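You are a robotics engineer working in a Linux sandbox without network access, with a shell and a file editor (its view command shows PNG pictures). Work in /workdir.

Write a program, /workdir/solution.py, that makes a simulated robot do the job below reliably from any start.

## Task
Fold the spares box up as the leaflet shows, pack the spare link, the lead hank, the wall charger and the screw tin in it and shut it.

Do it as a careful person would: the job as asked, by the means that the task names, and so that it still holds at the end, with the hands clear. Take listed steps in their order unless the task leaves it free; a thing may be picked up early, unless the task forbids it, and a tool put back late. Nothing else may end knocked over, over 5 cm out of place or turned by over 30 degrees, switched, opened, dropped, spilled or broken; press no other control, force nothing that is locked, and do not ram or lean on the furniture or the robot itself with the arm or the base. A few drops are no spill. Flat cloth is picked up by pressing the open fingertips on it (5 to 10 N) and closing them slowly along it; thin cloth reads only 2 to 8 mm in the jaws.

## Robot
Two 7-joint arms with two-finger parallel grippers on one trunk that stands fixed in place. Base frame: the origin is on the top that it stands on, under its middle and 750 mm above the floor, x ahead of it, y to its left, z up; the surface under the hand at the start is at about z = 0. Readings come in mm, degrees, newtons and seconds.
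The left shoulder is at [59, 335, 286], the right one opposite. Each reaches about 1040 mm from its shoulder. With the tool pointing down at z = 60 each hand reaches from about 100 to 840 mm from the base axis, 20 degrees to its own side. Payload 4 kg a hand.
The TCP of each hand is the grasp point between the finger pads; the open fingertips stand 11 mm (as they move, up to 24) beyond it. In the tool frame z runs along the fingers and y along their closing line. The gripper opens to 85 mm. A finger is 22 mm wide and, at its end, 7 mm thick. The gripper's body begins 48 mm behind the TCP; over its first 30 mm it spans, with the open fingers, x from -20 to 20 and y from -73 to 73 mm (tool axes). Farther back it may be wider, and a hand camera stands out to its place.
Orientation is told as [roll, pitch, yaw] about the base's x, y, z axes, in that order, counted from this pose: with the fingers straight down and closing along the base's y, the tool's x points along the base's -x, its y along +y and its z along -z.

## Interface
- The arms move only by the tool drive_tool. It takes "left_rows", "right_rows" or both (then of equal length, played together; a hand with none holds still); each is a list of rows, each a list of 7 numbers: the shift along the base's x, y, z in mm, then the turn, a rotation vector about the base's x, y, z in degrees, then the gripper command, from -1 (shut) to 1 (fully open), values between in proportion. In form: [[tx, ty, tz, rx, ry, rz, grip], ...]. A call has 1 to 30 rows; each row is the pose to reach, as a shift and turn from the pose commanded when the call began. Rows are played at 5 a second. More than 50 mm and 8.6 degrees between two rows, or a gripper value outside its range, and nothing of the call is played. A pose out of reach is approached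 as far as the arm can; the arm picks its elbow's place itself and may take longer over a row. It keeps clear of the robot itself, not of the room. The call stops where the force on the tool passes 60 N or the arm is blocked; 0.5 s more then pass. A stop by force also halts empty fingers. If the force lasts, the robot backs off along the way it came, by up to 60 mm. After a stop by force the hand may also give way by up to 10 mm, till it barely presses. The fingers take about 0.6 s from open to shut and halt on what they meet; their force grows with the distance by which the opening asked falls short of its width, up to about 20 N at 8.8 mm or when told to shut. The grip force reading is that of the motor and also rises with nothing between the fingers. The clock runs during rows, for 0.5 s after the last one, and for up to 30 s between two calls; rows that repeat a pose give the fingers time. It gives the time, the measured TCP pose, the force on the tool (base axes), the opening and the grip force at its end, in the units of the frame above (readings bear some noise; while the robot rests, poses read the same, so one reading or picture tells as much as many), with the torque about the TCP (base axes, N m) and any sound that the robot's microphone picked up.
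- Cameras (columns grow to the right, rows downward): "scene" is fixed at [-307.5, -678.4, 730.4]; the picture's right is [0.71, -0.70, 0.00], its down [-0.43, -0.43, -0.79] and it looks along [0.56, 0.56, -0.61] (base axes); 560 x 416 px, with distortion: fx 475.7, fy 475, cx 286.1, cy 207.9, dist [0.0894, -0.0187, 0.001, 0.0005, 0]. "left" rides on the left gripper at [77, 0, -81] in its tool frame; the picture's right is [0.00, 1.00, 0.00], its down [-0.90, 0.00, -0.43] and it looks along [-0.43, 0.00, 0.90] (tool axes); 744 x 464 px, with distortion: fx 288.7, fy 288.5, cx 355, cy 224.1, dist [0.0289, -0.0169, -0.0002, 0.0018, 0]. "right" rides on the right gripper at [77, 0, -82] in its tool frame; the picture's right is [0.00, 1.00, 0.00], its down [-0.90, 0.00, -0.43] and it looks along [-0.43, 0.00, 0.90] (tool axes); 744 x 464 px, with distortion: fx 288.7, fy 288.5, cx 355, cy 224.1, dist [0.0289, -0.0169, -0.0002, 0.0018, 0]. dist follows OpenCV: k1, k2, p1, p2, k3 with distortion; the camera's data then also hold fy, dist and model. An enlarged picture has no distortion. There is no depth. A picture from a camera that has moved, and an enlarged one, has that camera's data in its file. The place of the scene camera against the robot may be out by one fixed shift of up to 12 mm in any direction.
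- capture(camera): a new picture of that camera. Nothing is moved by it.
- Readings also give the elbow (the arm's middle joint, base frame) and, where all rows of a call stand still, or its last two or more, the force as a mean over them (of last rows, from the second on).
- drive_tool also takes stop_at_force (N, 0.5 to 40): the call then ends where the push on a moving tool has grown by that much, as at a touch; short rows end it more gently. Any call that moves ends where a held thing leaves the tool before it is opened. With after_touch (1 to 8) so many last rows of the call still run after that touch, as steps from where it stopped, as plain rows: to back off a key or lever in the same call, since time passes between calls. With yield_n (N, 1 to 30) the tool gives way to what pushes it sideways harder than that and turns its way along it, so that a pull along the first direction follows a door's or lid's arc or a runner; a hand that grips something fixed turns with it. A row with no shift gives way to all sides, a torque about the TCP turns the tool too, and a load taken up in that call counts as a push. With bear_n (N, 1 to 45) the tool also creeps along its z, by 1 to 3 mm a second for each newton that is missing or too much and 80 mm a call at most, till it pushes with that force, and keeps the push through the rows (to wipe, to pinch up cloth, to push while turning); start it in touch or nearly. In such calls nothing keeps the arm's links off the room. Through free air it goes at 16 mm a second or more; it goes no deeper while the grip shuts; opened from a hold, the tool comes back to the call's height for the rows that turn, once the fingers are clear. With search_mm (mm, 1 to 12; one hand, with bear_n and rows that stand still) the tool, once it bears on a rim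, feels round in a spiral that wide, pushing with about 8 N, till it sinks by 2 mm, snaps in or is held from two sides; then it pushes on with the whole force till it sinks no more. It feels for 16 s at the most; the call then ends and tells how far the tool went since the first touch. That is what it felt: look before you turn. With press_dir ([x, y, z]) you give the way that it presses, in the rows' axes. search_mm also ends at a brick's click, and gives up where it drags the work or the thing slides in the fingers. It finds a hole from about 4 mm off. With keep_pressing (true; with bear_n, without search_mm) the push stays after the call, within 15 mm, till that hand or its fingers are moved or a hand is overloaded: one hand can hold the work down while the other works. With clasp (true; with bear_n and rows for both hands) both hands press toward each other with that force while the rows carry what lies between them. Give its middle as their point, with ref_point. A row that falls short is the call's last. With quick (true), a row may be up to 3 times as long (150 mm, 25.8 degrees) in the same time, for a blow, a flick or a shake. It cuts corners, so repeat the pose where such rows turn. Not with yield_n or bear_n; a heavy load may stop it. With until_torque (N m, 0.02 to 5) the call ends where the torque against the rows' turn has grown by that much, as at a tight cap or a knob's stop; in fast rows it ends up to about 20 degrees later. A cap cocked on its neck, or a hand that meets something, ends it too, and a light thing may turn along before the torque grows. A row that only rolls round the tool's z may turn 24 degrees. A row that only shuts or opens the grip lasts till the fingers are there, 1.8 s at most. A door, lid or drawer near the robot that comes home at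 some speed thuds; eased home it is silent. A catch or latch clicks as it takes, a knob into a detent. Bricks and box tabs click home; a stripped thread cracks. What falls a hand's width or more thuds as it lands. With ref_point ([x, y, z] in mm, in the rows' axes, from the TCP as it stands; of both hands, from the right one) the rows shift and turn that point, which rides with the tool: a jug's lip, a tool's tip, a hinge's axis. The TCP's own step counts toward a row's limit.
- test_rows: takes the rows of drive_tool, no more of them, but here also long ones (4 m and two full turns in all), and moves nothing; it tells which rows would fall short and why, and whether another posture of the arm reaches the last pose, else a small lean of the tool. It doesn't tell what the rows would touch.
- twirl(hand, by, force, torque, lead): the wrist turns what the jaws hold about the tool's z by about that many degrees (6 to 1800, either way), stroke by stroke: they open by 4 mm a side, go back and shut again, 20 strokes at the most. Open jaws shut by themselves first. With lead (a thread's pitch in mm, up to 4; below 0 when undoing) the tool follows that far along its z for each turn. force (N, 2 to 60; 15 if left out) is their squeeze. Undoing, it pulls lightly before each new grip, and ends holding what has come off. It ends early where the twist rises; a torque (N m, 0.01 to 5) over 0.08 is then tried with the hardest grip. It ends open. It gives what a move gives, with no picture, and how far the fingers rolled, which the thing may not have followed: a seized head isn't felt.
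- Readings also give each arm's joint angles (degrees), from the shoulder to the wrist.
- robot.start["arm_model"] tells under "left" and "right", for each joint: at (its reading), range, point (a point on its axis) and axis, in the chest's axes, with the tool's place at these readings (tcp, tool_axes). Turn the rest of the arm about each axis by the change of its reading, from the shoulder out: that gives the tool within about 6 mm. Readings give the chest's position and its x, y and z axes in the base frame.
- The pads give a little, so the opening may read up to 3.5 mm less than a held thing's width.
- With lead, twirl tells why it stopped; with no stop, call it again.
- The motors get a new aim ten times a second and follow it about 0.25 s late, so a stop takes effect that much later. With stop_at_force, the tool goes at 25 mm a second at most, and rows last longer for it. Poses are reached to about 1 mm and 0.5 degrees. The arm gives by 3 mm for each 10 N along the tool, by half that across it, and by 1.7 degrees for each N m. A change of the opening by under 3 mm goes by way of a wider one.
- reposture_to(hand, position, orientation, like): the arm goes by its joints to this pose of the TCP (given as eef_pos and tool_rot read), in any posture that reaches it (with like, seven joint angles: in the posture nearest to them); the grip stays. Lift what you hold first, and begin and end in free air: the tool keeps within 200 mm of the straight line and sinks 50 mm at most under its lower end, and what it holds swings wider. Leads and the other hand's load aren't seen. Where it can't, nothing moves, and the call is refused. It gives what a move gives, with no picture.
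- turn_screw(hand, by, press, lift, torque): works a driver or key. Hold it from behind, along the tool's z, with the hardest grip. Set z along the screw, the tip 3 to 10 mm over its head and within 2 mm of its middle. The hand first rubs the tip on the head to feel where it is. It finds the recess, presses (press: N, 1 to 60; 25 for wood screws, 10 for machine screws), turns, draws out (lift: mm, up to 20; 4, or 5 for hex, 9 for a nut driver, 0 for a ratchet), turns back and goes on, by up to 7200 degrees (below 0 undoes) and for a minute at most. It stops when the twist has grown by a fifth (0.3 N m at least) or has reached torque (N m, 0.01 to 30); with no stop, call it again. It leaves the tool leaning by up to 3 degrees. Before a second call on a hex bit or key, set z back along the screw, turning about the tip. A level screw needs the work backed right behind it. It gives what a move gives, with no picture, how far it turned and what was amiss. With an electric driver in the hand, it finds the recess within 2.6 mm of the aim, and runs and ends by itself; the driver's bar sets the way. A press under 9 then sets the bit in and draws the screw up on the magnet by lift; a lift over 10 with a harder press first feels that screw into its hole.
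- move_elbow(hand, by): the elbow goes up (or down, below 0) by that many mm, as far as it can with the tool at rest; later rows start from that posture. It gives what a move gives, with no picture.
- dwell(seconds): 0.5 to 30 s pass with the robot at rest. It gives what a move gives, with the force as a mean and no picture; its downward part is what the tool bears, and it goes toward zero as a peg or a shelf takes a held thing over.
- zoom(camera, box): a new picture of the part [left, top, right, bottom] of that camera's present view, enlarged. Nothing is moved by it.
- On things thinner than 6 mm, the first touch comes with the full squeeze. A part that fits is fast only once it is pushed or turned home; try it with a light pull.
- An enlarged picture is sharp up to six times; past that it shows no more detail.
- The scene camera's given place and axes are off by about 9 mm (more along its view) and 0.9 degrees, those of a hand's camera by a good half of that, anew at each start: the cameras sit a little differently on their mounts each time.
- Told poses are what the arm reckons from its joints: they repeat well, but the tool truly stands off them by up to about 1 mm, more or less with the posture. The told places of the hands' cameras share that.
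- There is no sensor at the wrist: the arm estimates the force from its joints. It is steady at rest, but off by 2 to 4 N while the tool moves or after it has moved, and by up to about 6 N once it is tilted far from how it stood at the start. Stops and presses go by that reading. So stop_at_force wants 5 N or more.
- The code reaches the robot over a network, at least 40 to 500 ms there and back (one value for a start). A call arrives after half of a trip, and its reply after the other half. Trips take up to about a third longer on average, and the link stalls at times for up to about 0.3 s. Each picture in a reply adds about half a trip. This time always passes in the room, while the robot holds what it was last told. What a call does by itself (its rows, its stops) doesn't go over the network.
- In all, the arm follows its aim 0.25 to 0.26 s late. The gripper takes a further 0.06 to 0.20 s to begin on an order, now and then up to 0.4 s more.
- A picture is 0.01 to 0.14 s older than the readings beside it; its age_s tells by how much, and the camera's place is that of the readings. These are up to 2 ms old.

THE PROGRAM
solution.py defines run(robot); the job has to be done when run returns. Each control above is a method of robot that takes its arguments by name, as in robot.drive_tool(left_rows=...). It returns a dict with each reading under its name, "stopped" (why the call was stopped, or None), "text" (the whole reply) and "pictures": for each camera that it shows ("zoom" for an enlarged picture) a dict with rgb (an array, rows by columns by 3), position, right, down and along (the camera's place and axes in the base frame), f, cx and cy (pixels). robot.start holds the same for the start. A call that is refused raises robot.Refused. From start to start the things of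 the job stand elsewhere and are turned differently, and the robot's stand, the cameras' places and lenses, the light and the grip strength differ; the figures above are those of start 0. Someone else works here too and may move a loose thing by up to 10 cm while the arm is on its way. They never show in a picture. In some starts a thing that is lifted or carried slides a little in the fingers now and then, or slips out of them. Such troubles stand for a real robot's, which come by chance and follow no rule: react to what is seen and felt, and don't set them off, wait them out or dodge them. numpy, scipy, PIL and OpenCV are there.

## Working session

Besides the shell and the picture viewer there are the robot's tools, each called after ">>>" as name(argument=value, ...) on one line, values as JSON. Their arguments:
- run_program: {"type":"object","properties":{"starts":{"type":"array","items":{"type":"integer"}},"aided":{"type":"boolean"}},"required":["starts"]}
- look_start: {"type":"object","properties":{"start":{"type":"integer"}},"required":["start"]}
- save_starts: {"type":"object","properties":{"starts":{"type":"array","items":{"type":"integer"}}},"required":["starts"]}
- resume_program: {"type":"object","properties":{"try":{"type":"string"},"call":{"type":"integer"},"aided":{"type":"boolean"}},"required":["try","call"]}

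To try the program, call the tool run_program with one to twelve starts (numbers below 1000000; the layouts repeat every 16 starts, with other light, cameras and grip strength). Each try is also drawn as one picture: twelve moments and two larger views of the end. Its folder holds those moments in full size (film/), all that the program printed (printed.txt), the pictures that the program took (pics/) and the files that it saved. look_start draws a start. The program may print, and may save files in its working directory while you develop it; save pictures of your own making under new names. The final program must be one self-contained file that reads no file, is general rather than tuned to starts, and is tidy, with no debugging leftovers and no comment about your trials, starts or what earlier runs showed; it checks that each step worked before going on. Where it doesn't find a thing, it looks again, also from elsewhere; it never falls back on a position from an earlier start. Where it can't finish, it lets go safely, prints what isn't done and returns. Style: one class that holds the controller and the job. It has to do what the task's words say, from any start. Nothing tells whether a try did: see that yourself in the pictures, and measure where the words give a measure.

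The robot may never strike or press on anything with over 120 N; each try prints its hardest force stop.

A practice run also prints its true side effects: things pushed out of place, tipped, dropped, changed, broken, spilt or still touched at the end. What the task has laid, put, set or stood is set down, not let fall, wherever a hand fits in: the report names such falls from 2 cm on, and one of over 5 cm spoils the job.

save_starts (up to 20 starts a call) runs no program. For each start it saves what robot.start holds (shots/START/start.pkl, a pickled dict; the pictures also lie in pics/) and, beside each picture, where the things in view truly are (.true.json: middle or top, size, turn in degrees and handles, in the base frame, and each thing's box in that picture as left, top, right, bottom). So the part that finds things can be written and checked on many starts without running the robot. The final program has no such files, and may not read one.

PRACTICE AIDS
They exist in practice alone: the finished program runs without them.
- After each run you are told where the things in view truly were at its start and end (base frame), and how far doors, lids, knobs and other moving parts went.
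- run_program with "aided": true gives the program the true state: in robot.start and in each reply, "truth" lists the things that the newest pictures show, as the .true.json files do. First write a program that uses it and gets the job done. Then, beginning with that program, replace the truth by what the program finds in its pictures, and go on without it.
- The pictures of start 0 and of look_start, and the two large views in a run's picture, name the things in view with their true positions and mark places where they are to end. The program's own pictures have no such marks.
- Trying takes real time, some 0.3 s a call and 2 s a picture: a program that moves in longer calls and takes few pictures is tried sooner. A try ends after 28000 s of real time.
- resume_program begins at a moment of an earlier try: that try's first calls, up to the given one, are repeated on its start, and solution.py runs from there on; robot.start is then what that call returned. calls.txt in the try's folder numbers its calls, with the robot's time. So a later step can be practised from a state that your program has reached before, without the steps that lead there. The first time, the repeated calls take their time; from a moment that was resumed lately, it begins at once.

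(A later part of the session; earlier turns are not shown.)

View /workdir/runs/002_start2/pics/000_scene.png

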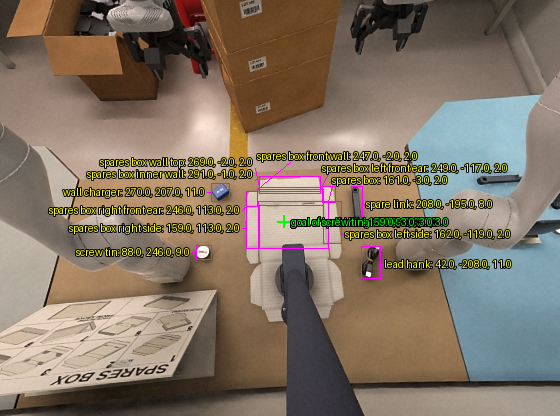

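```bash
cd /workdir; for s in 1 2; do python3 -c "
import json
T={}
for c in ['scene','left','right']:
    for t in json.load(open(f'shots/$s/pics/000_{c}.true.json'))['things']:
        T[t['name']]=t
for t in T.values():
    t.pop('box',None); print(t)
"; echo; done; grep -l head shots/*/start.pkl; python3 -c "
import pickle
for s in range(16):
    d=pickle.load(open(f'shots/{s}/start.pkl','rb'))
    print(s,[k for k in d if 'head' in k], d['pictures'].keys(), d['pictures']['scene']['rgb'].shape, d['pictures']['left']['rgb'].shape,d['pictures']['left']['f'], d['pictures']['left']['cx'],d['pictures']['left']['cy'],d['pictures']['left'].get('dist'), d['pictures']['left']['position']-d['left_eef_pos'],d['pictures']['left']['along'],d['pictures']['left'].get('model'))
"
```

```text
{'name': 'spares box', 'centre': [194.0, 44.0, 2.0], 'size': [193.0, 133.0, 3.0], 'yaw': -90.0, 'tilt': 0, 'foot_top_z': [0.0, 3.0]}
{'name': 'spare link', 'centre': [9.0, 217.0, 8.0], 'size': [109.0, 19.0, 16.0], 'yaw': 17.0, 'tilt': 0, 'foot_top_z': [0.0, 17.0]}
{'name': 'spares box inside', 'top': [196.0, 44.0, 3.0], 'size': [166.0, 96.0], 'yaw': -90.0}
{'name': 'lead hank', 'centre': [254.0, 259.0, 11.0], 'size': [92.0, 33.0, 22.0], 'yaw': 26.0, 'tilt': 0, 'foot_top_z': [0.0, 22.0]}
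{'name': 'wall charger', 'centre': [68.0, -147.0, 11.0], 'size': [44.0, 34.0, 22.0], 'yaw': -50.0, 'tilt': 0, 'foot_top_z': [0.0, 22.0]}
{'name': 'screw tin', 'centre': [149.0, -161.0, 9.0], 'size': [35.0, 35.0, 18.0], 'yaw': -74.0, 'tilt': 0, 'foot_top_z': [0.0, 18.0]}
{'name': 'spares box right lid wing', 'centre': [363.0, -63.0, 2.0], 'handles': [[371.0, -71.0, 2.0]], 'moves': 'turns', 'axis': [-1.0, 0.01, 0.0], 'pivot': [360.0, -49.0, 2.0], 'now': 0.0, 'shut_open': [90.0, 0.0]}
{'name': 'spares box lid', 'centre': [361.0, 43.0, 2.0], 'moves': 'turns', 'axis': [-0.01, -1.0, 0.0], 'pivot': [299.0, 44.0, 2.0], 'now': -0.0, 'shut_open': [90.0, 0.0]}
{'name': 'spares box lid flap', 'centre': [437.0, 43.0, 2.0], 'handles': [[444.0, 43.0, 2.0]], 'moves': 'turns', 'axis': [-0.01, -1.0, 0.0], 'pivot': [422.0, 43.0, 2.0], 'now': 0.0, 'shut_open': [90.0, 0.0]}
{'name': 'spares box right back ear', 'centre': [279.0, -71.0, 2.0], 'handles': [[295.0, -67.0, 2.0]], 'moves': 'turns', 'axis': [-0.01, -1.0, 0.0], 'pivot': [257.0, -72.0, 2.0], 'now': 0.0, 'shut_open': [90.0, 0.0]}
{'name': 'spares box back wall', 'centre': [280.0, 44.0, 2.0], 'moves': 'turns', 'axis': [-0.01, -1.0, 0.0], 'pivot': [261.0, 44.0, 2.0], 'now': -0.0, 'shut_open': [90.0, 0.0]}
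{'name': 'spares box left lid wing', 'centre': [364.0, 149.0, 2.0], 'handles': [[372.0, 157.0, 2.0]], 'moves': 'turns', 'axis': [1.0, -0.01, 0.0], 'pivot': [361.0, 135.0, 2.0], 'now': 0.0, 'shut_open': [90.0, 0.0]}
{'name': 'spares box right side', 'centre': [194.0, -71.0, 2.0], 'moves': 'turns', 'axis': [-1.0, 0.01, 0.0], 'pivot': [194.0, -52.0, 2.0], 'now': 0.0, 'shut_open': [90.0, 0.0]}
{'name': 'spares box left back ear', 'centre': [280.0, 159.0, 2.0], 'handles': [[296.0, 151.0, 2.0]], 'moves': 'turns', 'axis': [-0.01, -1.0, 0.0], 'pivot': [258.0, 160.0, 2.0], 'now': 0.0, 'shut_open': [90.0, 0.0]}
{'name': 'box leaflet', 'centre': [340.0, -305.0, 133.0], 'size': [420.0, 193.0, 265.0], 'yaw': -92.0, 'tilt': 0, 'foot_top_z': [0.0, 265.0]}
{'name': 'spares box left side', 'centre': [195.0, 160.0, 2.0], 'moves': 'turns', 'axis': [1.0, -0.01, 0.0], 'pivot': [195.0, 141.0, 2.0], 'now': 0.0, 'shut_open': [90.0, 0.0]}

{'name': 'spares box', 'centre': [161.0, -3.0, 2.0], 'size': [193.0, 133.0, 3.0], 'yaw': 91.0, 'tilt': 0, 'foot_top_z': [0.0, 3.0]}
{'name': 'spare link', 'centre': [208.0, -195.0, 8.0], 'size': [109.0, 19.0, 16.0], 'yaw': 178.0, 'tilt': 0, 'foot_top_z': [0.0, 17.0]}
{'name': 'spares box inside', 'top': [159.0, -3.0, 3.0], 'size': [166.0, 96.0], 'yaw': 91.0}
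{'name': 'lead hank', 'centre': [42.0, -208.0, 11.0], 'size': [92.0, 33.0, 22.0], 'yaw': 150.0, 'tilt': 0, 'foot_top_z': [0.0, 22.0]}
{'name': 'wall charger', 'centre': [270.0, 207.0, 11.0], 'size': [44.0, 34.0, 22.0], 'yaw': 126.0, 'tilt': 0, 'foot_top_z': [0.0, 22.0]}
{'name': 'screw tin', 'centre': [88.0, 246.0, 9.0], 'size': [35.0, 35.0, 18.0], 'yaw': 84.0, 'tilt': 0, 'foot_top_z': [0.0, 18.0]}
{'name': 'spares box right front ear', 'centre': [246.0, 113.0, 2.0], 'handles': [[264.0, 110.0, 2.0]], 'moves': 'turns', 'axis': [0.01, -1.0, 0.0], 'pivot': [223.0, 114.0, 2.0], 'now': 0.0, 'shut_open': [90.0, 0.0]}
{'name': 'spares box left front ear', 'centre': [249.0, -117.0, 2.0], 'handles': [[266.0, -109.0, 2.0]], 'moves': 'turns', 'axis': [0.01, -1.0, 0.0], 'pivot': [225.0, -118.0, 2.0], 'now': 0.0, 'shut_open': [90.0, 0.0]}
{'name': 'spares box inner wall', 'centre': [291.0, -1.0, 2.0], 'handles': [[302.0, -1.0, 2.0]], 'moves': 'turns', 'axis': [0.01, -1.0, 0.0], 'pivot': [272.0, -2.0, 2.0], 'now': 0.0, 'shut_open': [90.0, 0.0]}
{'name': 'spares box wall top', 'centre': [269.0, -2.0, 2.0], 'moves': 'turns', 'axis': [0.01, -1.0, 0.0], 'pivot': [265.0, -2.0, 2.0], 'now': -0.0, 'shut_open': [90.0, 0.0]}
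{'name': 'spares box right side', 'centre': [159.0, 113.0, 2.0], 'moves': 'turns', 'axis': [1.0, 0.01, 0.0], 'pivot': [160.0, 94.0, 2.0], 'now': 0.0, 'shut_open': [90.0, 0.0]}
{'name': 'spares box front wall', 'centre': [247.0, -2.0, 2.0], 'moves': 'turns', 'axis': [0.01, -1.0, 0.0], 'pivot': [227.0, -2.0, 2.0], 'now': -0.0, 'shut_open': [90.0, 0.0]}
{'name': 'spares box left side', 'centre': [162.0, -119.0, 2.0], 'moves': 'turns', 'axis': [-1.0, -0.01, 0.0], 'pivot': [162.0, -99.0, 2.0], 'now': 0.0, 'shut_open': [90.0, 0.0]}

shots/10/start.pkl
shots/11/start.pkl
shots/12/start.pkl
shots/13/start.pkl
shots/14/start.pkl
shots/15/start.pkl
shots/2/start.pkl
0 [] dict_keys(['scene', 'right', 'left']) (416, 560, 3) (464, 744, 3) 288.7 355.0 224.1 [ 0.0289 -0.0169 -0.0002  0.0018  0.    ] [-77.1   0.1  82.3] [ 4.312e-01 -2.000e-04 -9.023e-01] radial
1 [] dict_keys(['scene', 'right', 'left']) (416, 560, 3) (464, 744, 3) 288.7 355.0 224.1 [ 0.0289 -0.0169 -0.0002  0.0018  0.    ] [-76.9  -0.2  82.3] [ 4.328e-01  5.000e-04 -9.015e-01] radial
2 ['head pan, tilt'] dict_keys(['scene', 'right', 'left']) (416, 560, 3) (464, 744, 3) 288.7 355.0 224.1 [ 0.0289 -0.0169 -0.0002  0.0018  0.    ] [-77.   -0.2  83. ] [ 4.306e-01 -8.000e-04 -9.026e-01] radial
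3 [] dict_keys(['scene', 'right', 'left']) (416, 560, 3) (464, 744, 3) 288.7 355.0 224.1 [ 0.0289 -0.0169 -0.0002  0.0018  0.    ] [-77.3   0.2  82.5] [ 4.300e-01  3.000e-04 -9.028e-01] radial
4 [] dict_keys(['scene', 'right', 'left']) (416, 560, 3) (464, 744, 3) 288.7 355.0 224.1 [ 0.0289 -0.0169 -0.0002  0.0018  0.    ] [-77.   -0.6  82.7] [ 0.4312  0.0021 -0.9023] radial
5 [] dict_keys(['scene', 'right', 'left']) (416, 560, 3) (464, 744, 3) 288.7 355.0 224.1 [ 0.0289 -0.0169 -0.0002  0.0018  0.    ] [-76.8   0.1  82.5] [ 4.302e-01 -7.000e-04 -9.027e-01] radial
6 [] dict_keys(['scene', 'right', 'left']) (416, 560, 3) (464, 744, 3) 288.7 355.0 224.1 [ 0.0289 -0.0169 -0.0002  0.0018  0.    ] [-76.9   0.   82.5] [ 4.305e-01  1.000e-04 -9.026e-01] radial
7 [] dict_keys(['scene', 'right', 'left']) (416, 560, 3) (464, 744, 3) 288.7 355.0 224.1 [ 0.0289 -0.0169 -0.0002  0.0018  0.    ] [-76.9   0.1  82.8] [ 0.4329  0.0013 -0.9014] radial
8 [] dict_keys(['scene', 'right', 'left']) (416, 560, 3) (464, 744, 3) 288.7 355.0 224.1 [ 0.0289 -0.0169 -0.0002  0.0018  0.    ] [-76.9   0.2  82.4] [ 0.4306 -0.0017 -0.9026] radial
9 [] dict_keys(['scene', 'right', 'left']) (416, 560, 3) (464, 744, 3) 288.7 355.0 224.1 [ 0.0289 -0.0169 -0.0002  0.0018  0.    ] [-76.9  -0.2  82.7] [ 0.427   0.0014 -0.9043] radial
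10 [] dict_keys(['scene', 'right', 'left']) (416, 560, 3) (464, 744, 3) 288.7 355.0 224.1 [ 0.0289 -0.0169 -0.0002  0.0018  0.    ] [-76.9  -0.2  82.9] [ 0.4288  0.0011 -0.9034] radial
11 [] dict_keys(['scene', 'right', 'left']) (416, 560, 3) (464, 744, 3) 288.7 355.0 224.1 [ 0.0289 -0.0169 -0.0002  0.0018  0.    ] [-77.    0.3  82.5] [ 4.322e-01  6.000e-04 -9.018e-01] radial
12 [] dict_keys(['scene', 'right', 'left']) (416, 560, 3) (464, 744, 3) 288.7 355.0 224.1 [ 0.0289 -0.0169 -0.0002  0.0018  0.    ] [-77.    0.3  82.8] [ 0.4318 -0.0026 -0.902 ] radial
13 [] dict_keys(['scene', 'right', 'left']) (416, 560, 3) (464, 744, 3) 288.7 355.0 224.1 [ 0.0289 -0.0169 -0.0002  0.0018  0.    ] [-77.2  -0.1  82.3] [ 4.310e-01 -6.000e-04 -9.023e-01] radial
14 [] dict_keys(['scene', 'right', 'left']) (416, 560, 3) (464, 744, 3) 288.7 355.0 224.1 [ 0.0289 -0.0169 -0.0002  0.0018  0.    ] [-77.1   0.   82.6] [ 4.326e-01  4.000e-04 -9.016e-01] radial
15 [] dict_keys(['scene', 'right', 'left']) (416, 560, 3) (464, 744, 3) 288.7 355.0 224.1 [ 0.0289 -0.0169 -0.0002  0.0018  0.    ] [-77.3   0.   82.3] [ 4.322e-01 -7.000e-04 -9.018e-01] radial
```

```bash
cd /workdir; cat > solution.py <<'EOF'
import numpy as np
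from PIL import Image
def run(robot):
    r = robot.capture(camera="scene")
    print(r["text"])
    for i,b in enumerate([[220,140,380,260],[340,190,540,340],[220,220,400,355],[340,260,520,400]]):
        z = robot.zoom(camera="scene", box=[b[0]+0,b[1],b[2],b[3]])
        print({k:(v if k!='rgb' else v.shape) for k,v in z["pictures"]["zoom"].items()})
    r = robot.drive_tool(left_rows=[[-20*k,-2*k,0,0,0,0,1] for k in range(1,9)], right_rows=[[-10*k,-15*k,15*k,0,0,0,1] for k in range(1,9)])
    print(r["text"], r["pictures"].keys())
    r = robot.capture(camera="right")
    r = robot.capture(camera="left")
    z = robot.zoom(camera="right", box=[150,0,560,260])
    z = robot.zoom(camera="left", box=[100,0,560,300])
EOF
```

```text
(no output)
```

>>> run_program(starts=[8], aided=true)

```text
start 8: the program ran to its end; ended at 3 s after 10 calls; force stops 0; side effects: none; picture: runs/003_start8/film.png
truly, at the start (base frame, mm): spares box middle [165.0, -33.0, 2.0], turned -81.0 degrees; spare link middle [16.0, 169.0, 8.0], turned 32.0 degrees; lead hank middle [164.0, 216.0, 11.0], turned -6.0 degrees; wall charger middle [7.0, -178.0, 11.0], turned -107.0 degrees; screw tin middle [166.0, -264.0, 9.0], turned -126.0 degrees; spares box lid flap middle [404.0, 6.0, 2.0], turned to 0.0 degrees (shut 90.0, open 0.0); spares box left lid wing middle [314.0, 99.0, 2.0], turned to 0.0 degrees (shut 90.0, open 0.0); spares box lid middle [329.0, -6.0, 2.0], turned to -0.0 degrees (shut 90.0, open 0.0); box leaflet middle [346.0, -382.0, 133.0], turned -80.0 degrees; spares box back wall middle [250.0, -19.0, 2.0], turned to -0.0 degrees (shut 90.0, open 0.0); spares box left back ear middle [230.0, 94.0, 2.0], turned to 0.0 degrees (shut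 90.0, open 0.0); spares box right lid wing middle [349.0, -110.0, 2.0], turned to 0.0 degrees (shut 90.0, open 0.0); spares box right back ear middle [267.0, -133.0, 2.0], turned to 0.0 degrees (shut 90.0, open 0.0); spares box left side middle [146.0, 81.0, 2.0], turned to 0.0 degrees (shut 90.0, open 0.0); spares box right side middle [184.0, -147.0, 2.0], turned to 0.0 degrees (shut 90.0, open 0.0); spares box front wall middle [80.0, -47.0, 2.0], turned to -0.0 degrees (shut 90.0, open 0.0)
truly, at the end (base frame, mm): spares box middle [165.0, -33.0, 2.0], turned -81.0 degrees; spare link middle [16.0, 169.0, 8.0], turned 32.0 degrees; spares box inside top [167.0, -33.0, 3.0], turned -81.0 degrees; lead hank middle [164.0, 216.0, 11.0], turned -6.0 degrees; wall charger middle [7.0, -178.0, 11.0], turned -107.0 degrees; screw tin middle [166.0, -264.0, 9.0], turned -126.0 degrees; spares box left back ear middle [230.0, 94.0, 2.0], turned to 0.0 degrees (shut 90.0, open 0.0); spares box back wall middle [250.0, -19.0, 2.0], turned to -0.0 degrees (shut 90.0, open 0.0); spares box left side middle [146.0, 81.0, 2.0], turned to 0.0 degrees (shut 90.0, open 0.0); spares box left lid wing middle [314.0, 99.0, 2.0], turned to 0.0 degrees (shut 90.0, open 0.0); spares box lid middle [329.0, -6.0, 2.0], turned to -0.0 degrees (shut 90.0, open 0.0); spares box left front ear middle [61.0, 67.0, 2.0], turned to 0.0 degrees (shut 90.0, open 0.0); spares box front wall middle [80.0, -47.0, 2.0], turned to -0.0 degrees (shut 90.0, open 0.0); spares box wall top middle [58.0, -51.0, 2.0], turned to -0.0 degrees (shut 90.0, open 0.0); spares box right back ear middle [267.0, -133.0, 2.0], turned to 0.0 degrees (shut 90.0, open 0.0); spares box right side middle [184.0, -147.0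, 2.0], turned to 0.0 degrees (shut 90.0, open 0.0)
truly, parts that move: spares box lid flap turns from 90 (shut) to 0 (open) degrees: 0 at the start, 0 to 0 on the way, 0 at the end; spares box left lid wing turns from 90 (shut) to 0 (open) degrees: 0 at the start, 0 to 0 on the way, 0 at the end; spares box lid turns from 90 (shut) to 0 (open) degrees: -0 at the start, -0 to -0 on the way, -0 at the end; spares box back wall turns from 90 (shut) to 0 (open) degrees: -0 at the start, -0 to -0 on the way, -0 at the end; spares box left back ear turns from 90 (shut) to 0 (open) degrees: 0 at the start, 0 to 0 on the way, 0 at the end; spares box right lid wing turns from 90 (shut) to 0 (open) degrees: 0 at the start, 0 to 0 on the way, 0 at the end; spares box right back ear turns from 90 (shut) to 0 (open) degrees: 0 at the start, 0 to 0 on the way, 0 at the end; spares box left side turns from 90 (shut) to 0 (open) degrees: 0 at the start, 0 to 0 on the way, 0 at the end
taken
{'position': array([-185. , -905.6, 1069.2]), 'right': array([ 0.9114, -0.4115,  0.    ]), 'down': array([-0.3059, -0.6777, -0.6687]), 'along': array([ 0.2752,  0.6095, -0.7435]), 'f': 1885.3, 'cx': 232.4, 'cy': 234.0, 'age_s': 0.087, 'rgb': (414, 560, 3)}
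{'position': array([-185. , -905.6, 1069.2]), 'right': array([ 0.9114, -0.4115,  0.    ]), 'down': array([-0.3059, -0.6777, -0.6687]), 'along': array([ 0.2752,  0.6095, -0.7435]), 'f': 1516.1, 'cx': -139.6, 'cy': 49.5, 'age_s': 0.1, 'rgb': (414, 560, 3)}
{'position': array([-185. , -905.6, 1069.2]), 'right': array([ 0.9114, -0.4115,  0.    ]), 'down': array([-0.3059, -0.6777, -0.6687]), 'along': array([ 0.2752,  0.6095, -0.7435]), 'f': 1686.1, 'cx': 206.9, 'cy': -37.2, 'age_s': 0.113, 'rgb': (414, 560, 3)}
{'position': array([-185. , -905.6, 1069.2]), 'right': array([ 0.9114, -0.4115,  0.    ]), 'down': array([-0.3059, -0.6777, -0.6687]), 'along': array([ 0.2752,  0.6095, -0.7435]), 'f': 1631.0, 'cx': -142.2, 'cy': -152.8, 'age_s': 0.103, 'rgb': (414, 560, 3)}
time: 2.6
left_eef_pos: [212.0, 38.1, 250.2]
left_tool_rot: [0.0, -0.1, 0.0]
left_wrist_force: [1.7, 2.3, -0.5]
left_wrist_torque: [-0.29, 0.31, 0.22]
left_gripper_width: 85.3
left_grip_force: 0.1
left_joint angles: [47.8, 7.4, -16.4, 110.1, 2.5, 62.7, 114.8]
left_elbow: [100.0, 294.8, 702.9]
right_eef_pos: [309.1, -365.5, 439.2]
right_tool_rot: [0.2, -0.3, 0.0]
right_wrist_force: [-0.6, 1.2, -0.6]
right_wrist_torque: [-0.18, -0.18, -0.1]
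right_gripper_width: 85.3
right_grip_force: 0.1
right_joint angles: [-93.1, 25.2, -121.6, 88.5, 21.9, 103.9, 154.5]
right_elbow: [35.9, -503.1, 669.0]
left joints allow a turn about the tool's z of: [60.0, -290.0]
right joints allow a turn about the tool's z of: [360.0, -50.0]
chest position: [0.0, -0.0, 285.8]
chest axes: [[1.0, 0.0, 0.0], [0.0, 1.0, 0.0], [0.0, 0.0, 1.0]] dict_keys([])
```

```bash
cd /workdir; ls -R runs/003_start8; cat runs/003_start8/calls.txt; python3 -c "
from PIL import Image
import glob
fs=sorted(glob.glob('runs/003_start8/pics/*zoom*.png'))
im=Image.new('RGB',(1120,828))
for i,f in enumerate(fs[:4]): im.paste(Image.open(f),((i%2)*560,(i//2)*414))
im.save('/tmp/a.png')
im=Image.new('RGB',(1488,1000))
fs=sorted(glob.glob('runs/003_start8/pics/*.png'))[-4:]
for i,f in enumerate(fs[:4]): im.paste(Image.open(f),((i%2)*744,(i//2)*500))
im.save('/tmp/b.png')
"
```

```text
runs/003_start8:
calls.txt
film
film.png
pics
printed.txt
solution.py

runs/003_start8/film:
00_0s.png
01_0s.png
02_0s.png
03_0s.png
04_0s.png
05_0s.png
06_0s.png
07_0s.png
08_0s.png
09_3s.png
10_3s.png
11_3s.png

runs/003_start8/pics:
000_left.json
000_left.png
000_right.json
000_right.png
000_scene.json
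000_scene.png
001_scene.json
001_scene.png
002_zoom.json
002_zoom.png
003_zoom.json
003_zoom.png
004_zoom.json
004_zoom.png
005_zoom.json
005_zoom.png
007_right.json
007_right.png
008_left.json
008_left.png
009_zoom.json
009_zoom.png
010_zoom.json
010_zoom.png
1 0.1 s capture
2 0.1 s zoom
3 0.2 s zoom
4 0.3 s zoom
5 0.4 s zoom
6 2.6 s drive_tool
7 2.6 s capture
8 2.7 s capture
9 2.8 s zoom
10 2.9 s zoom
```

View /tmp/a.png

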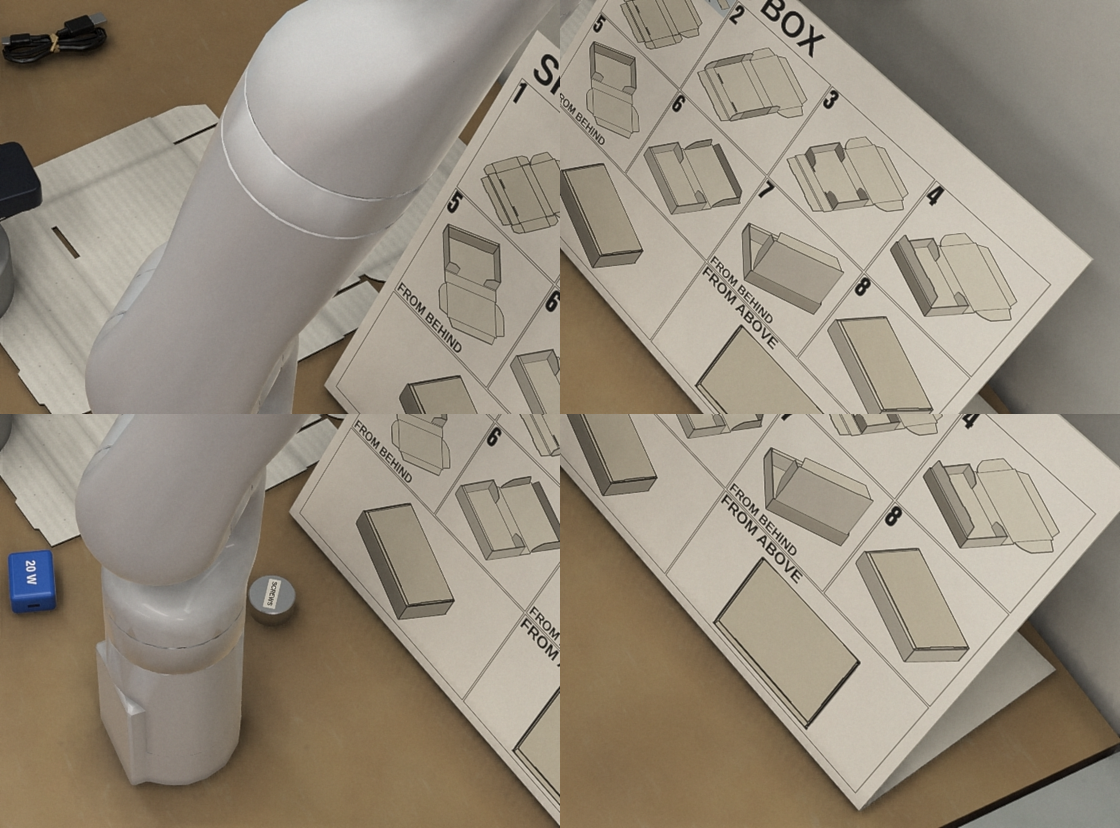

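View /tmp/b.png

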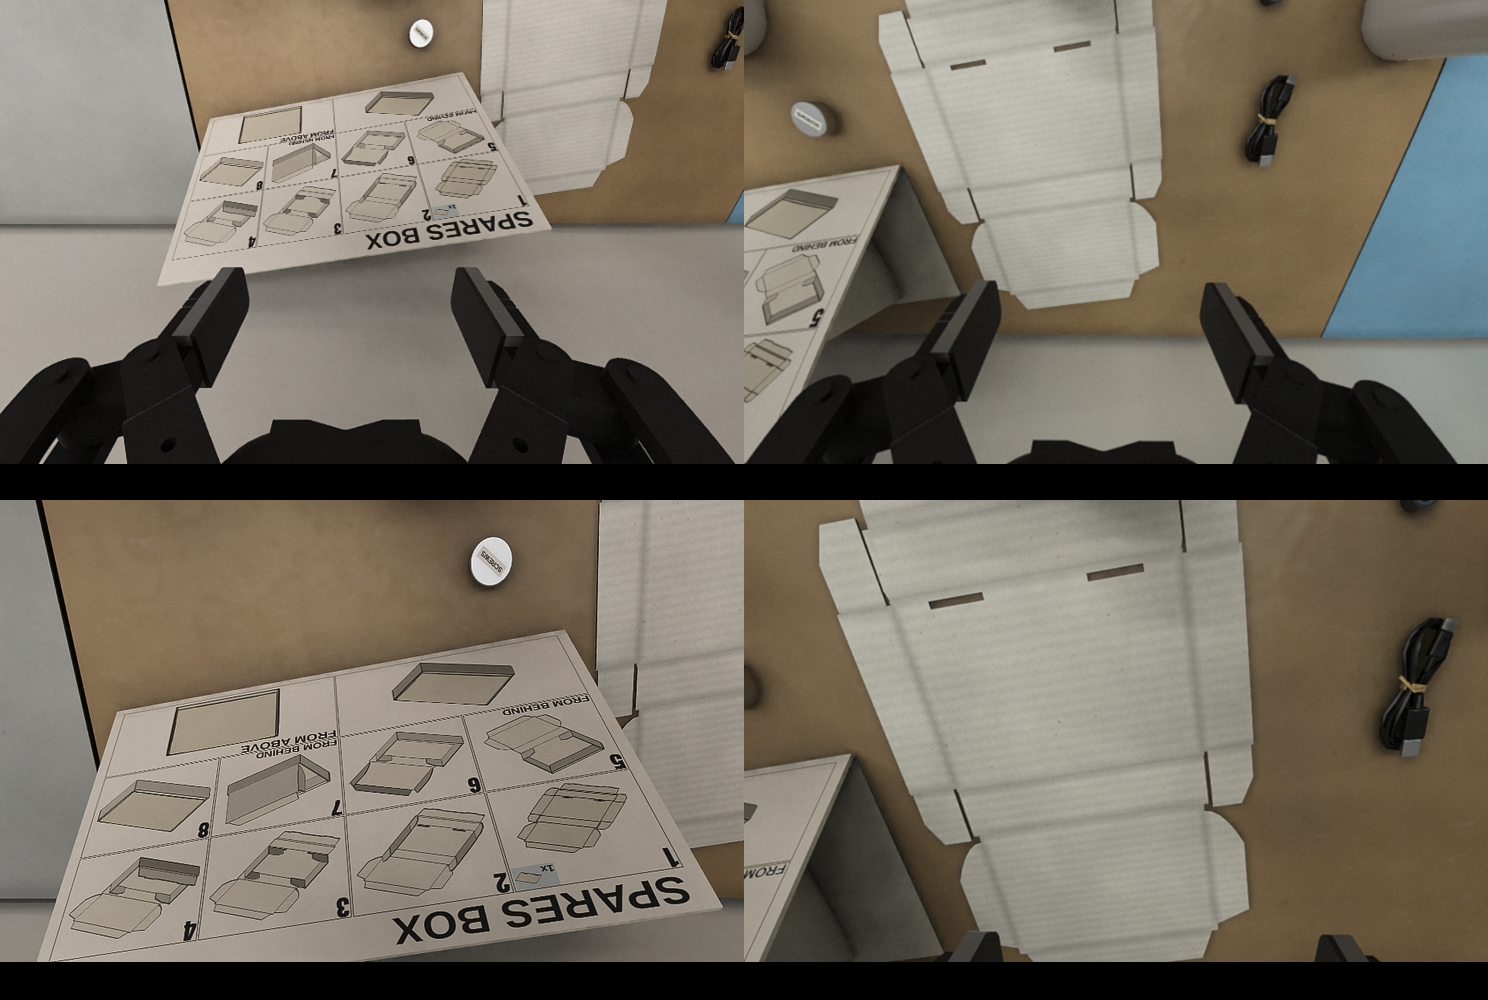

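```bash
cd /workdir; mkdir -p dev; cat > dev/base.py <<'EOF'
import numpy as np, cv2, pickle, json
from scipy.spatial.transform import Rotation as Rot
R0 = np.diag([-1.0, 1.0, -1.0])
def rot_of(rpy):
    return Rot.from_euler('xyz', rpy, degrees=True).as_matrix() @ R0
def rv(v): return Rot.from_rotvec(np.radians(v)).as_matrix()
def project(cam, P):
    d = np.asarray(P, float) - cam['position']
    z = d @ np.asarray(cam['along']); z = np.maximum(z, 1e-3)
    x = d @ np.asarray(cam['right']) / z; y = d @ np.asarray(cam['down']) / z
    if cam.get('dist') is not None:
        k1,k2,p1,p2,k3 = cam['dist']
        r2 = np.minimum(x*x+y*y, 2.5)
        s = 1+r2*(k1+r2*(k2+r2*k3))
        x, y = x*s+2*p1*x*y+p2*(r2+2*x*x), y*s+p1*(r2+2*y*y)+2*p2*x*y
    return np.stack([cam['f']*x+cam['cx'], cam.get('fy',cam['f'])*y+cam['cy']], -1)
def ortho(cam, origin, ex, ey, w, h, res):
    u,v = np.meshgrid(np.arange(int(w/res))*res, np.arange(int(h/res))*res)
    P = np.asarray(origin,float)+u[...,None]*np.asarray(ex,float)+v[...,None]*np.asarray(ey,float)
    uv = project(cam,P).astype(np.float32)
    return cv2.remap(cam['rgb'],uv[...,0],uv[...,1],cv2.INTER_CUBIC)
def loadpic(p):
    from PIL import Image
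    c = json.load(open(p[:-4]+'.json')); 
    for k in ('position','right','down','along'): c[k]=np.array(c[k])
    c['rgb']=np.array(Image.open(p).convert('RGB')); return c
EOF
cat dev/base.py > solution.py; cat >> solution.py <<'EOF'
def goto(robot, st, hand, p, R, g=1):
    p0=np.array(st[hand+'_eef_pos']); Rr=rot_of(st[hand+'_tool_rot'])
    d=np.array(p)-p0; w=np.degrees(Rot.from_matrix(R@Rr.T).as_rotvec())
    n=int(max(np.linalg.norm(d)/35,np.linalg.norm(w)/7))+1
    rows=[list(d*k/n)+list(w*k/n)+[g] for k in range(1,n+1)]
    r=robot.drive_tool(**{hand+'_rows':rows}); print(r['text']); return r
def run(robot):
    r=robot.start
    r=goto(robot,r,'right',[330,-365,400],rv([0,0,10])@R0)
    c=robot.capture(camera='right')
    for j in range(3):
      for i in range(4):
        robot.zoom(camera='right',box=[150+i*90,70+j*60,150+i*90+130,70+j*60+81])
    r=goto(robot,r,'right',[400,-365,400],R0)
    r=goto(robot,r,'left',[250,-20,300],rv([0,25,0])@R0)
    c=robot.capture(camera='left')
    for j in range(3):
      for i in range(2):
        robot.zoom(camera='left',box=[200+i*130,30+j*100,200+i*130+192,30+j*100+120])
EOF
```

```text
(no output)
```

>>> run_program(starts=[8])

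```text
start 8: the program ran to its end; ended at 6 s after 23 calls; force stops 0; side effects: none; picture: runs/004_start8/film.png
truly, at the start (base frame, mm): spares box middle [165.0, -33.0, 2.0], turned -81.0 degrees; spare link middle [16.0, 169.0, 8.0], turned 32.0 degrees; lead hank middle [164.0, 216.0, 11.0], turned -6.0 degrees; wall charger middle [7.0, -178.0, 11.0], turned -107.0 degrees; screw tin middle [166.0, -264.0, 9.0], turned -126.0 degrees; spares box lid flap middle [404.0, 6.0, 2.0], turned to 0.0 degrees (shut 90.0, open 0.0); spares box left lid wing middle [314.0, 99.0, 2.0], turned to 0.0 degrees (shut 90.0, open 0.0); spares box lid middle [329.0, -6.0, 2.0], turned to -0.0 degrees (shut 90.0, open 0.0); box leaflet middle [346.0, -382.0, 133.0], turned -80.0 degrees; spares box back wall middle [250.0, -19.0, 2.0], turned to -0.0 degrees (shut 90.0, open 0.0); spares box left back ear middle [230.0, 94.0, 2.0], turned to 0.0 degrees (shut 90.0, open 0.0); spares box right lid wing middle [349.0, -110.0, 2.0], turned to 0.0 degrees (shut 90.0, open 0.0); spares box right back ear middle [267.0, -133.0, 2.0], turned to 0.0 degrees (shut 90.0, open 0.0); spares box left side middle [146.0, 81.0, 2.0], turned to 0.0 degrees (shut 90.0, open 0.0); spares box right side middle [184.0, -147.0, 2.0], turned to 0.0 degrees (shut 90.0, open 0.0); spares box front wall middle [80.0, -47.0, 2.0], turned to -0.0 degrees (shut 90.0, open 0.0)
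truly, at the end (base frame, mm): spares box middle [165.0, -33.0, 2.0], turned -81.0 degrees; spare link middle [16.0, 169.0, 8.0], turned 32.0 degrees; spares box inside top [167.0, -33.0, 3.0], turned -81.0 degrees; lead hank middle [164.0, 216.0, 11.0], turned -6.0 degrees; wall charger middle [7.0, -178.0, 11.0], turned -107.0 degrees; screw tin middle [166.0, -264.0, 9.0], turned -126.0 degrees; spares box back wall middle [250.0, -19.0, 2.0], turned to -0.0 degrees (shut 90.0, open 0.0); spares box lid middle [329.0, -6.0, 2.0], turned to -0.0 degrees (shut 90.0, open 0.0); spares box right back ear middle [267.0, -133.0, 2.0], turned to 0.0 degrees (shut 90.0, open 0.0); spares box left back ear middle [230.0, 94.0, 2.0], turned to 0.0 degrees (shut 90.0, open 0.0); box leaflet middle [346.0, -382.0, 133.0], turned -80.0 degrees; spares box right lid wing middle [349.0, -110.0, 2.0], turned to 0.0 degrees (shut 90.0, open 0.0); spares box left lid wing middle [314.0, 99.0, 2.0], turned to 0.0 degrees (shut 90.0, open 0.0); spares box right side middle [184.0, -147.0, 2.0], turned to 0.0 degrees (shut 90.0, open 0.0); spares box left side middle [146.0, 81.0, 2.0], turned to 0.0 degrees (shut 90.0, open 0.0); spares box lid flap middle [404.0, 6.0, 2.0], turned to 0.0 degrees (shut 90.0, open 0.0)
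truly, parts that move: spares box lid flap turns from 90 (shut) to 0 (open) degrees: 0 at the start, 0 to 0 on the way, 0 at the end; spares box left lid wing turns from 90 (shut) to 0 (open) degrees: 0 at the start, 0 to 0 on the way, 0 at the end; spares box lid turns from 90 (shut) to 0 (open) degrees: -0 at the start, -0 to -0 on the way, -0 at the end; spares box back wall turns from 90 (shut) to 0 (open) degrees: -0 at the start, -0 to -0 on the way, -0 at the end; spares box left back ear turns from 90 (shut) to 0 (open) degrees: 0 at the start, 0 to 0 on the way, 0 at the end; spares box right lid wing turns from 90 (shut) to 0 (open) degrees: 0 at the start, 0 to 0 on the way, 0 at the end; spares box right back ear turns from 90 (shut) to 0 (open) degrees: 0 at the start, 0 to 0 on the way, 0 at the end; spares box left side turns from 90 (shut) to 0 (open) degrees: 0 at the start, 0 to 0 on the way, 0 at the end
time: 1.6
left_eef_pos: [372.5, 54.0, 250.7]
left_tool_rot: [0.0, 0.0, 0.0]
left_wrist_force: [-0.1, 0.5, -0.3]
left_wrist_torque: [-0.15, 0.02, 0.05]
left_gripper_width: 85.3
left_grip_force: 0.2
left_joint angles: [35.2, 18.2, -8.1, 95.6, 2.8, 66.4, 136.0]
left_elbow: [169.9, 259.1, 686.1]
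right_eef_pos: [330.0, -365.2, 400.1]
right_tool_rot: [0.0, -0.3, 10.1]
right_wrist_force: [-0.9, -1.1, 1.2]
right_wrist_torque: [0.12, -0.13, -0.01]
right_gripper_width: 85.3
right_grip_force: 0.1
right_joint angles: [-85.6, 27.8, -115.8, 93.6, 25.2, 98.2, 161.0]
right_elbow: [60.0, -522.0, 661.0]
right joints allow a turn about the tool's z of: [360.0, -40.0]
chest position: [0.0, -0.0, 285.8]
chest axes: [[1.0, 0.0, 0.0], [0.0, 1.0, 0.0], [0.0, 0.0, 1.0]]
time: 4.0
left_eef_pos: [372.5, 53.9, 250.9]
left_tool_rot: [0.0, 0.0, 0.0]
left_wrist_force: [0.1, 1.0, -0.2]
left_wrist_torque: [-0.2, 0.03, 0.03]
left_gripper_width: 85.3
left_grip_force: 0.1
left_joint angles: [35.2, 18.2, -8.1, 95.6, 2.8, 66.4, 136.0]
left_elbow: [169.9, 259.1, 686.1]
right_eef_pos: [400.9, -364.7, 399.9]
right_tool_rot: [0.0, 0.6, 0.2]
right_wrist_force: [0.4, -1.0, -0.6]
right_wrist_torque: [0.06, -0.14, 0.06]
right_gripper_width: 85.3
right_grip_force: 0.0
right_joint angles: [-65.8, 25.4, -92.2, 83.4, 25.3, 97.5, 156.8]
right_elbow: [119.9, -494.1, 668.9]
right joints allow a turn about the tool's z of: [360.0, -50.0]
chest position: [0.0, -0.0, 285.8]
chest axes: [[1.0, 0.0, 0.0], [0.0, 1.0, 0.0], [0.0, 0.0, 1.0]]
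time: 5.6
left_eef_pos: [249.9, -20.0, 300.2]
left_tool_rot: [0.3, 24.7, 0.3]
left_wrist_force: [1.7, 1.0, 0.0]
left_wrist_torque: [-0.29, 0.2, 0.14]
left_gripper_width: 85.3
left_grip_force: 0.0
left_joint angles: [37.8, 25.2, -15.0, 81.7, -12.9, 89.6, 129.4]
left_elbow: [204.0, 225.0, 667.0]
right_eef_pos: [400.2, -364.8, 399.9]
right_tool_rot: [-0.1, 0.4, 0.2]
right_wrist_force: [0.7, -1.1, 0.1]
right_wrist_torque: [0.1, -0.07, 0.03]
right_gripper_width: 85.3
right_grip_force: 0.1
right_joint angles: [-66.3, 25.2, -92.6, 83.6, 25.3, 97.3, 156.9]
right_elbow: [119.0, -494.1, 669.1]
left joints allow a turn about the tool's z of: [50.0, -340.0]
chest position: [0.0, -0.0, 285.8]
chest axes: [[1.0, 0.0, 0.0], [0.0, 1.0, 0.0], [0.0, 0.0, 1.0]]
```

```bash
cd /workdir; cat > /tmp/t.py <<'EOF'
import sys; sys.path.insert(0,'dev')
from base import *
import glob
from PIL import Image
fs=sorted(glob.glob('runs/004_start8/pics/*zoom.png'))
def mosaic(fs,o,ex,ey,w,h,res):
    acc=None
    for f in fs:
        c=loadpic(f); im=ortho(c,o,ex,ey,w,h,res).astype(float)
        H,W=c['rgb'].shape[:2]
        m=np.minimum(np.minimum(np.arange(H),np.arange(H)[::-1])[:,None],np.minimum(np.arange(W),np.arange(W)[::-1])[None,:]).clip(0,60).astype(np.float32)
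        c['rgb']=m; m=np.maximum(ortho(c,o,ex,ey,w,h,res),0)[...,None]**2
        if acc is None: acc=im*m; ws=m+1e-6
        else: acc+=im*m; ws+=m
    return (acc/ws).clip(0,255).astype(np.uint8)
a=np.radians(10); f=np.array([np.cos(a),np.sin(a),0]); r=np.array([np.sin(a),-np.cos(a),0])
t=np.radians(27)
up=f*np.sin(t)+np.array([0,0,np.cos(t)])
o=np.array([346,-382,0])-f*96-r*220+up*310
Image.fromarray(mosaic(fs[:12],o,r,-up,440,320,0.25)).save('/tmp/a.png')
a=np.radians(9); f=np.array([np.cos(a),np.sin(a),0]); r=np.array([np.sin(a),-np.cos(a),0])
o=np.array([165,-33,3])-f*180-r*150
Image.fromarray(mosaic(fs[12:],o,f,r,460,300,0.25)).save('/tmp/b.png')
EOF
python3 /tmp/t.py
```

```text
(no output)
```

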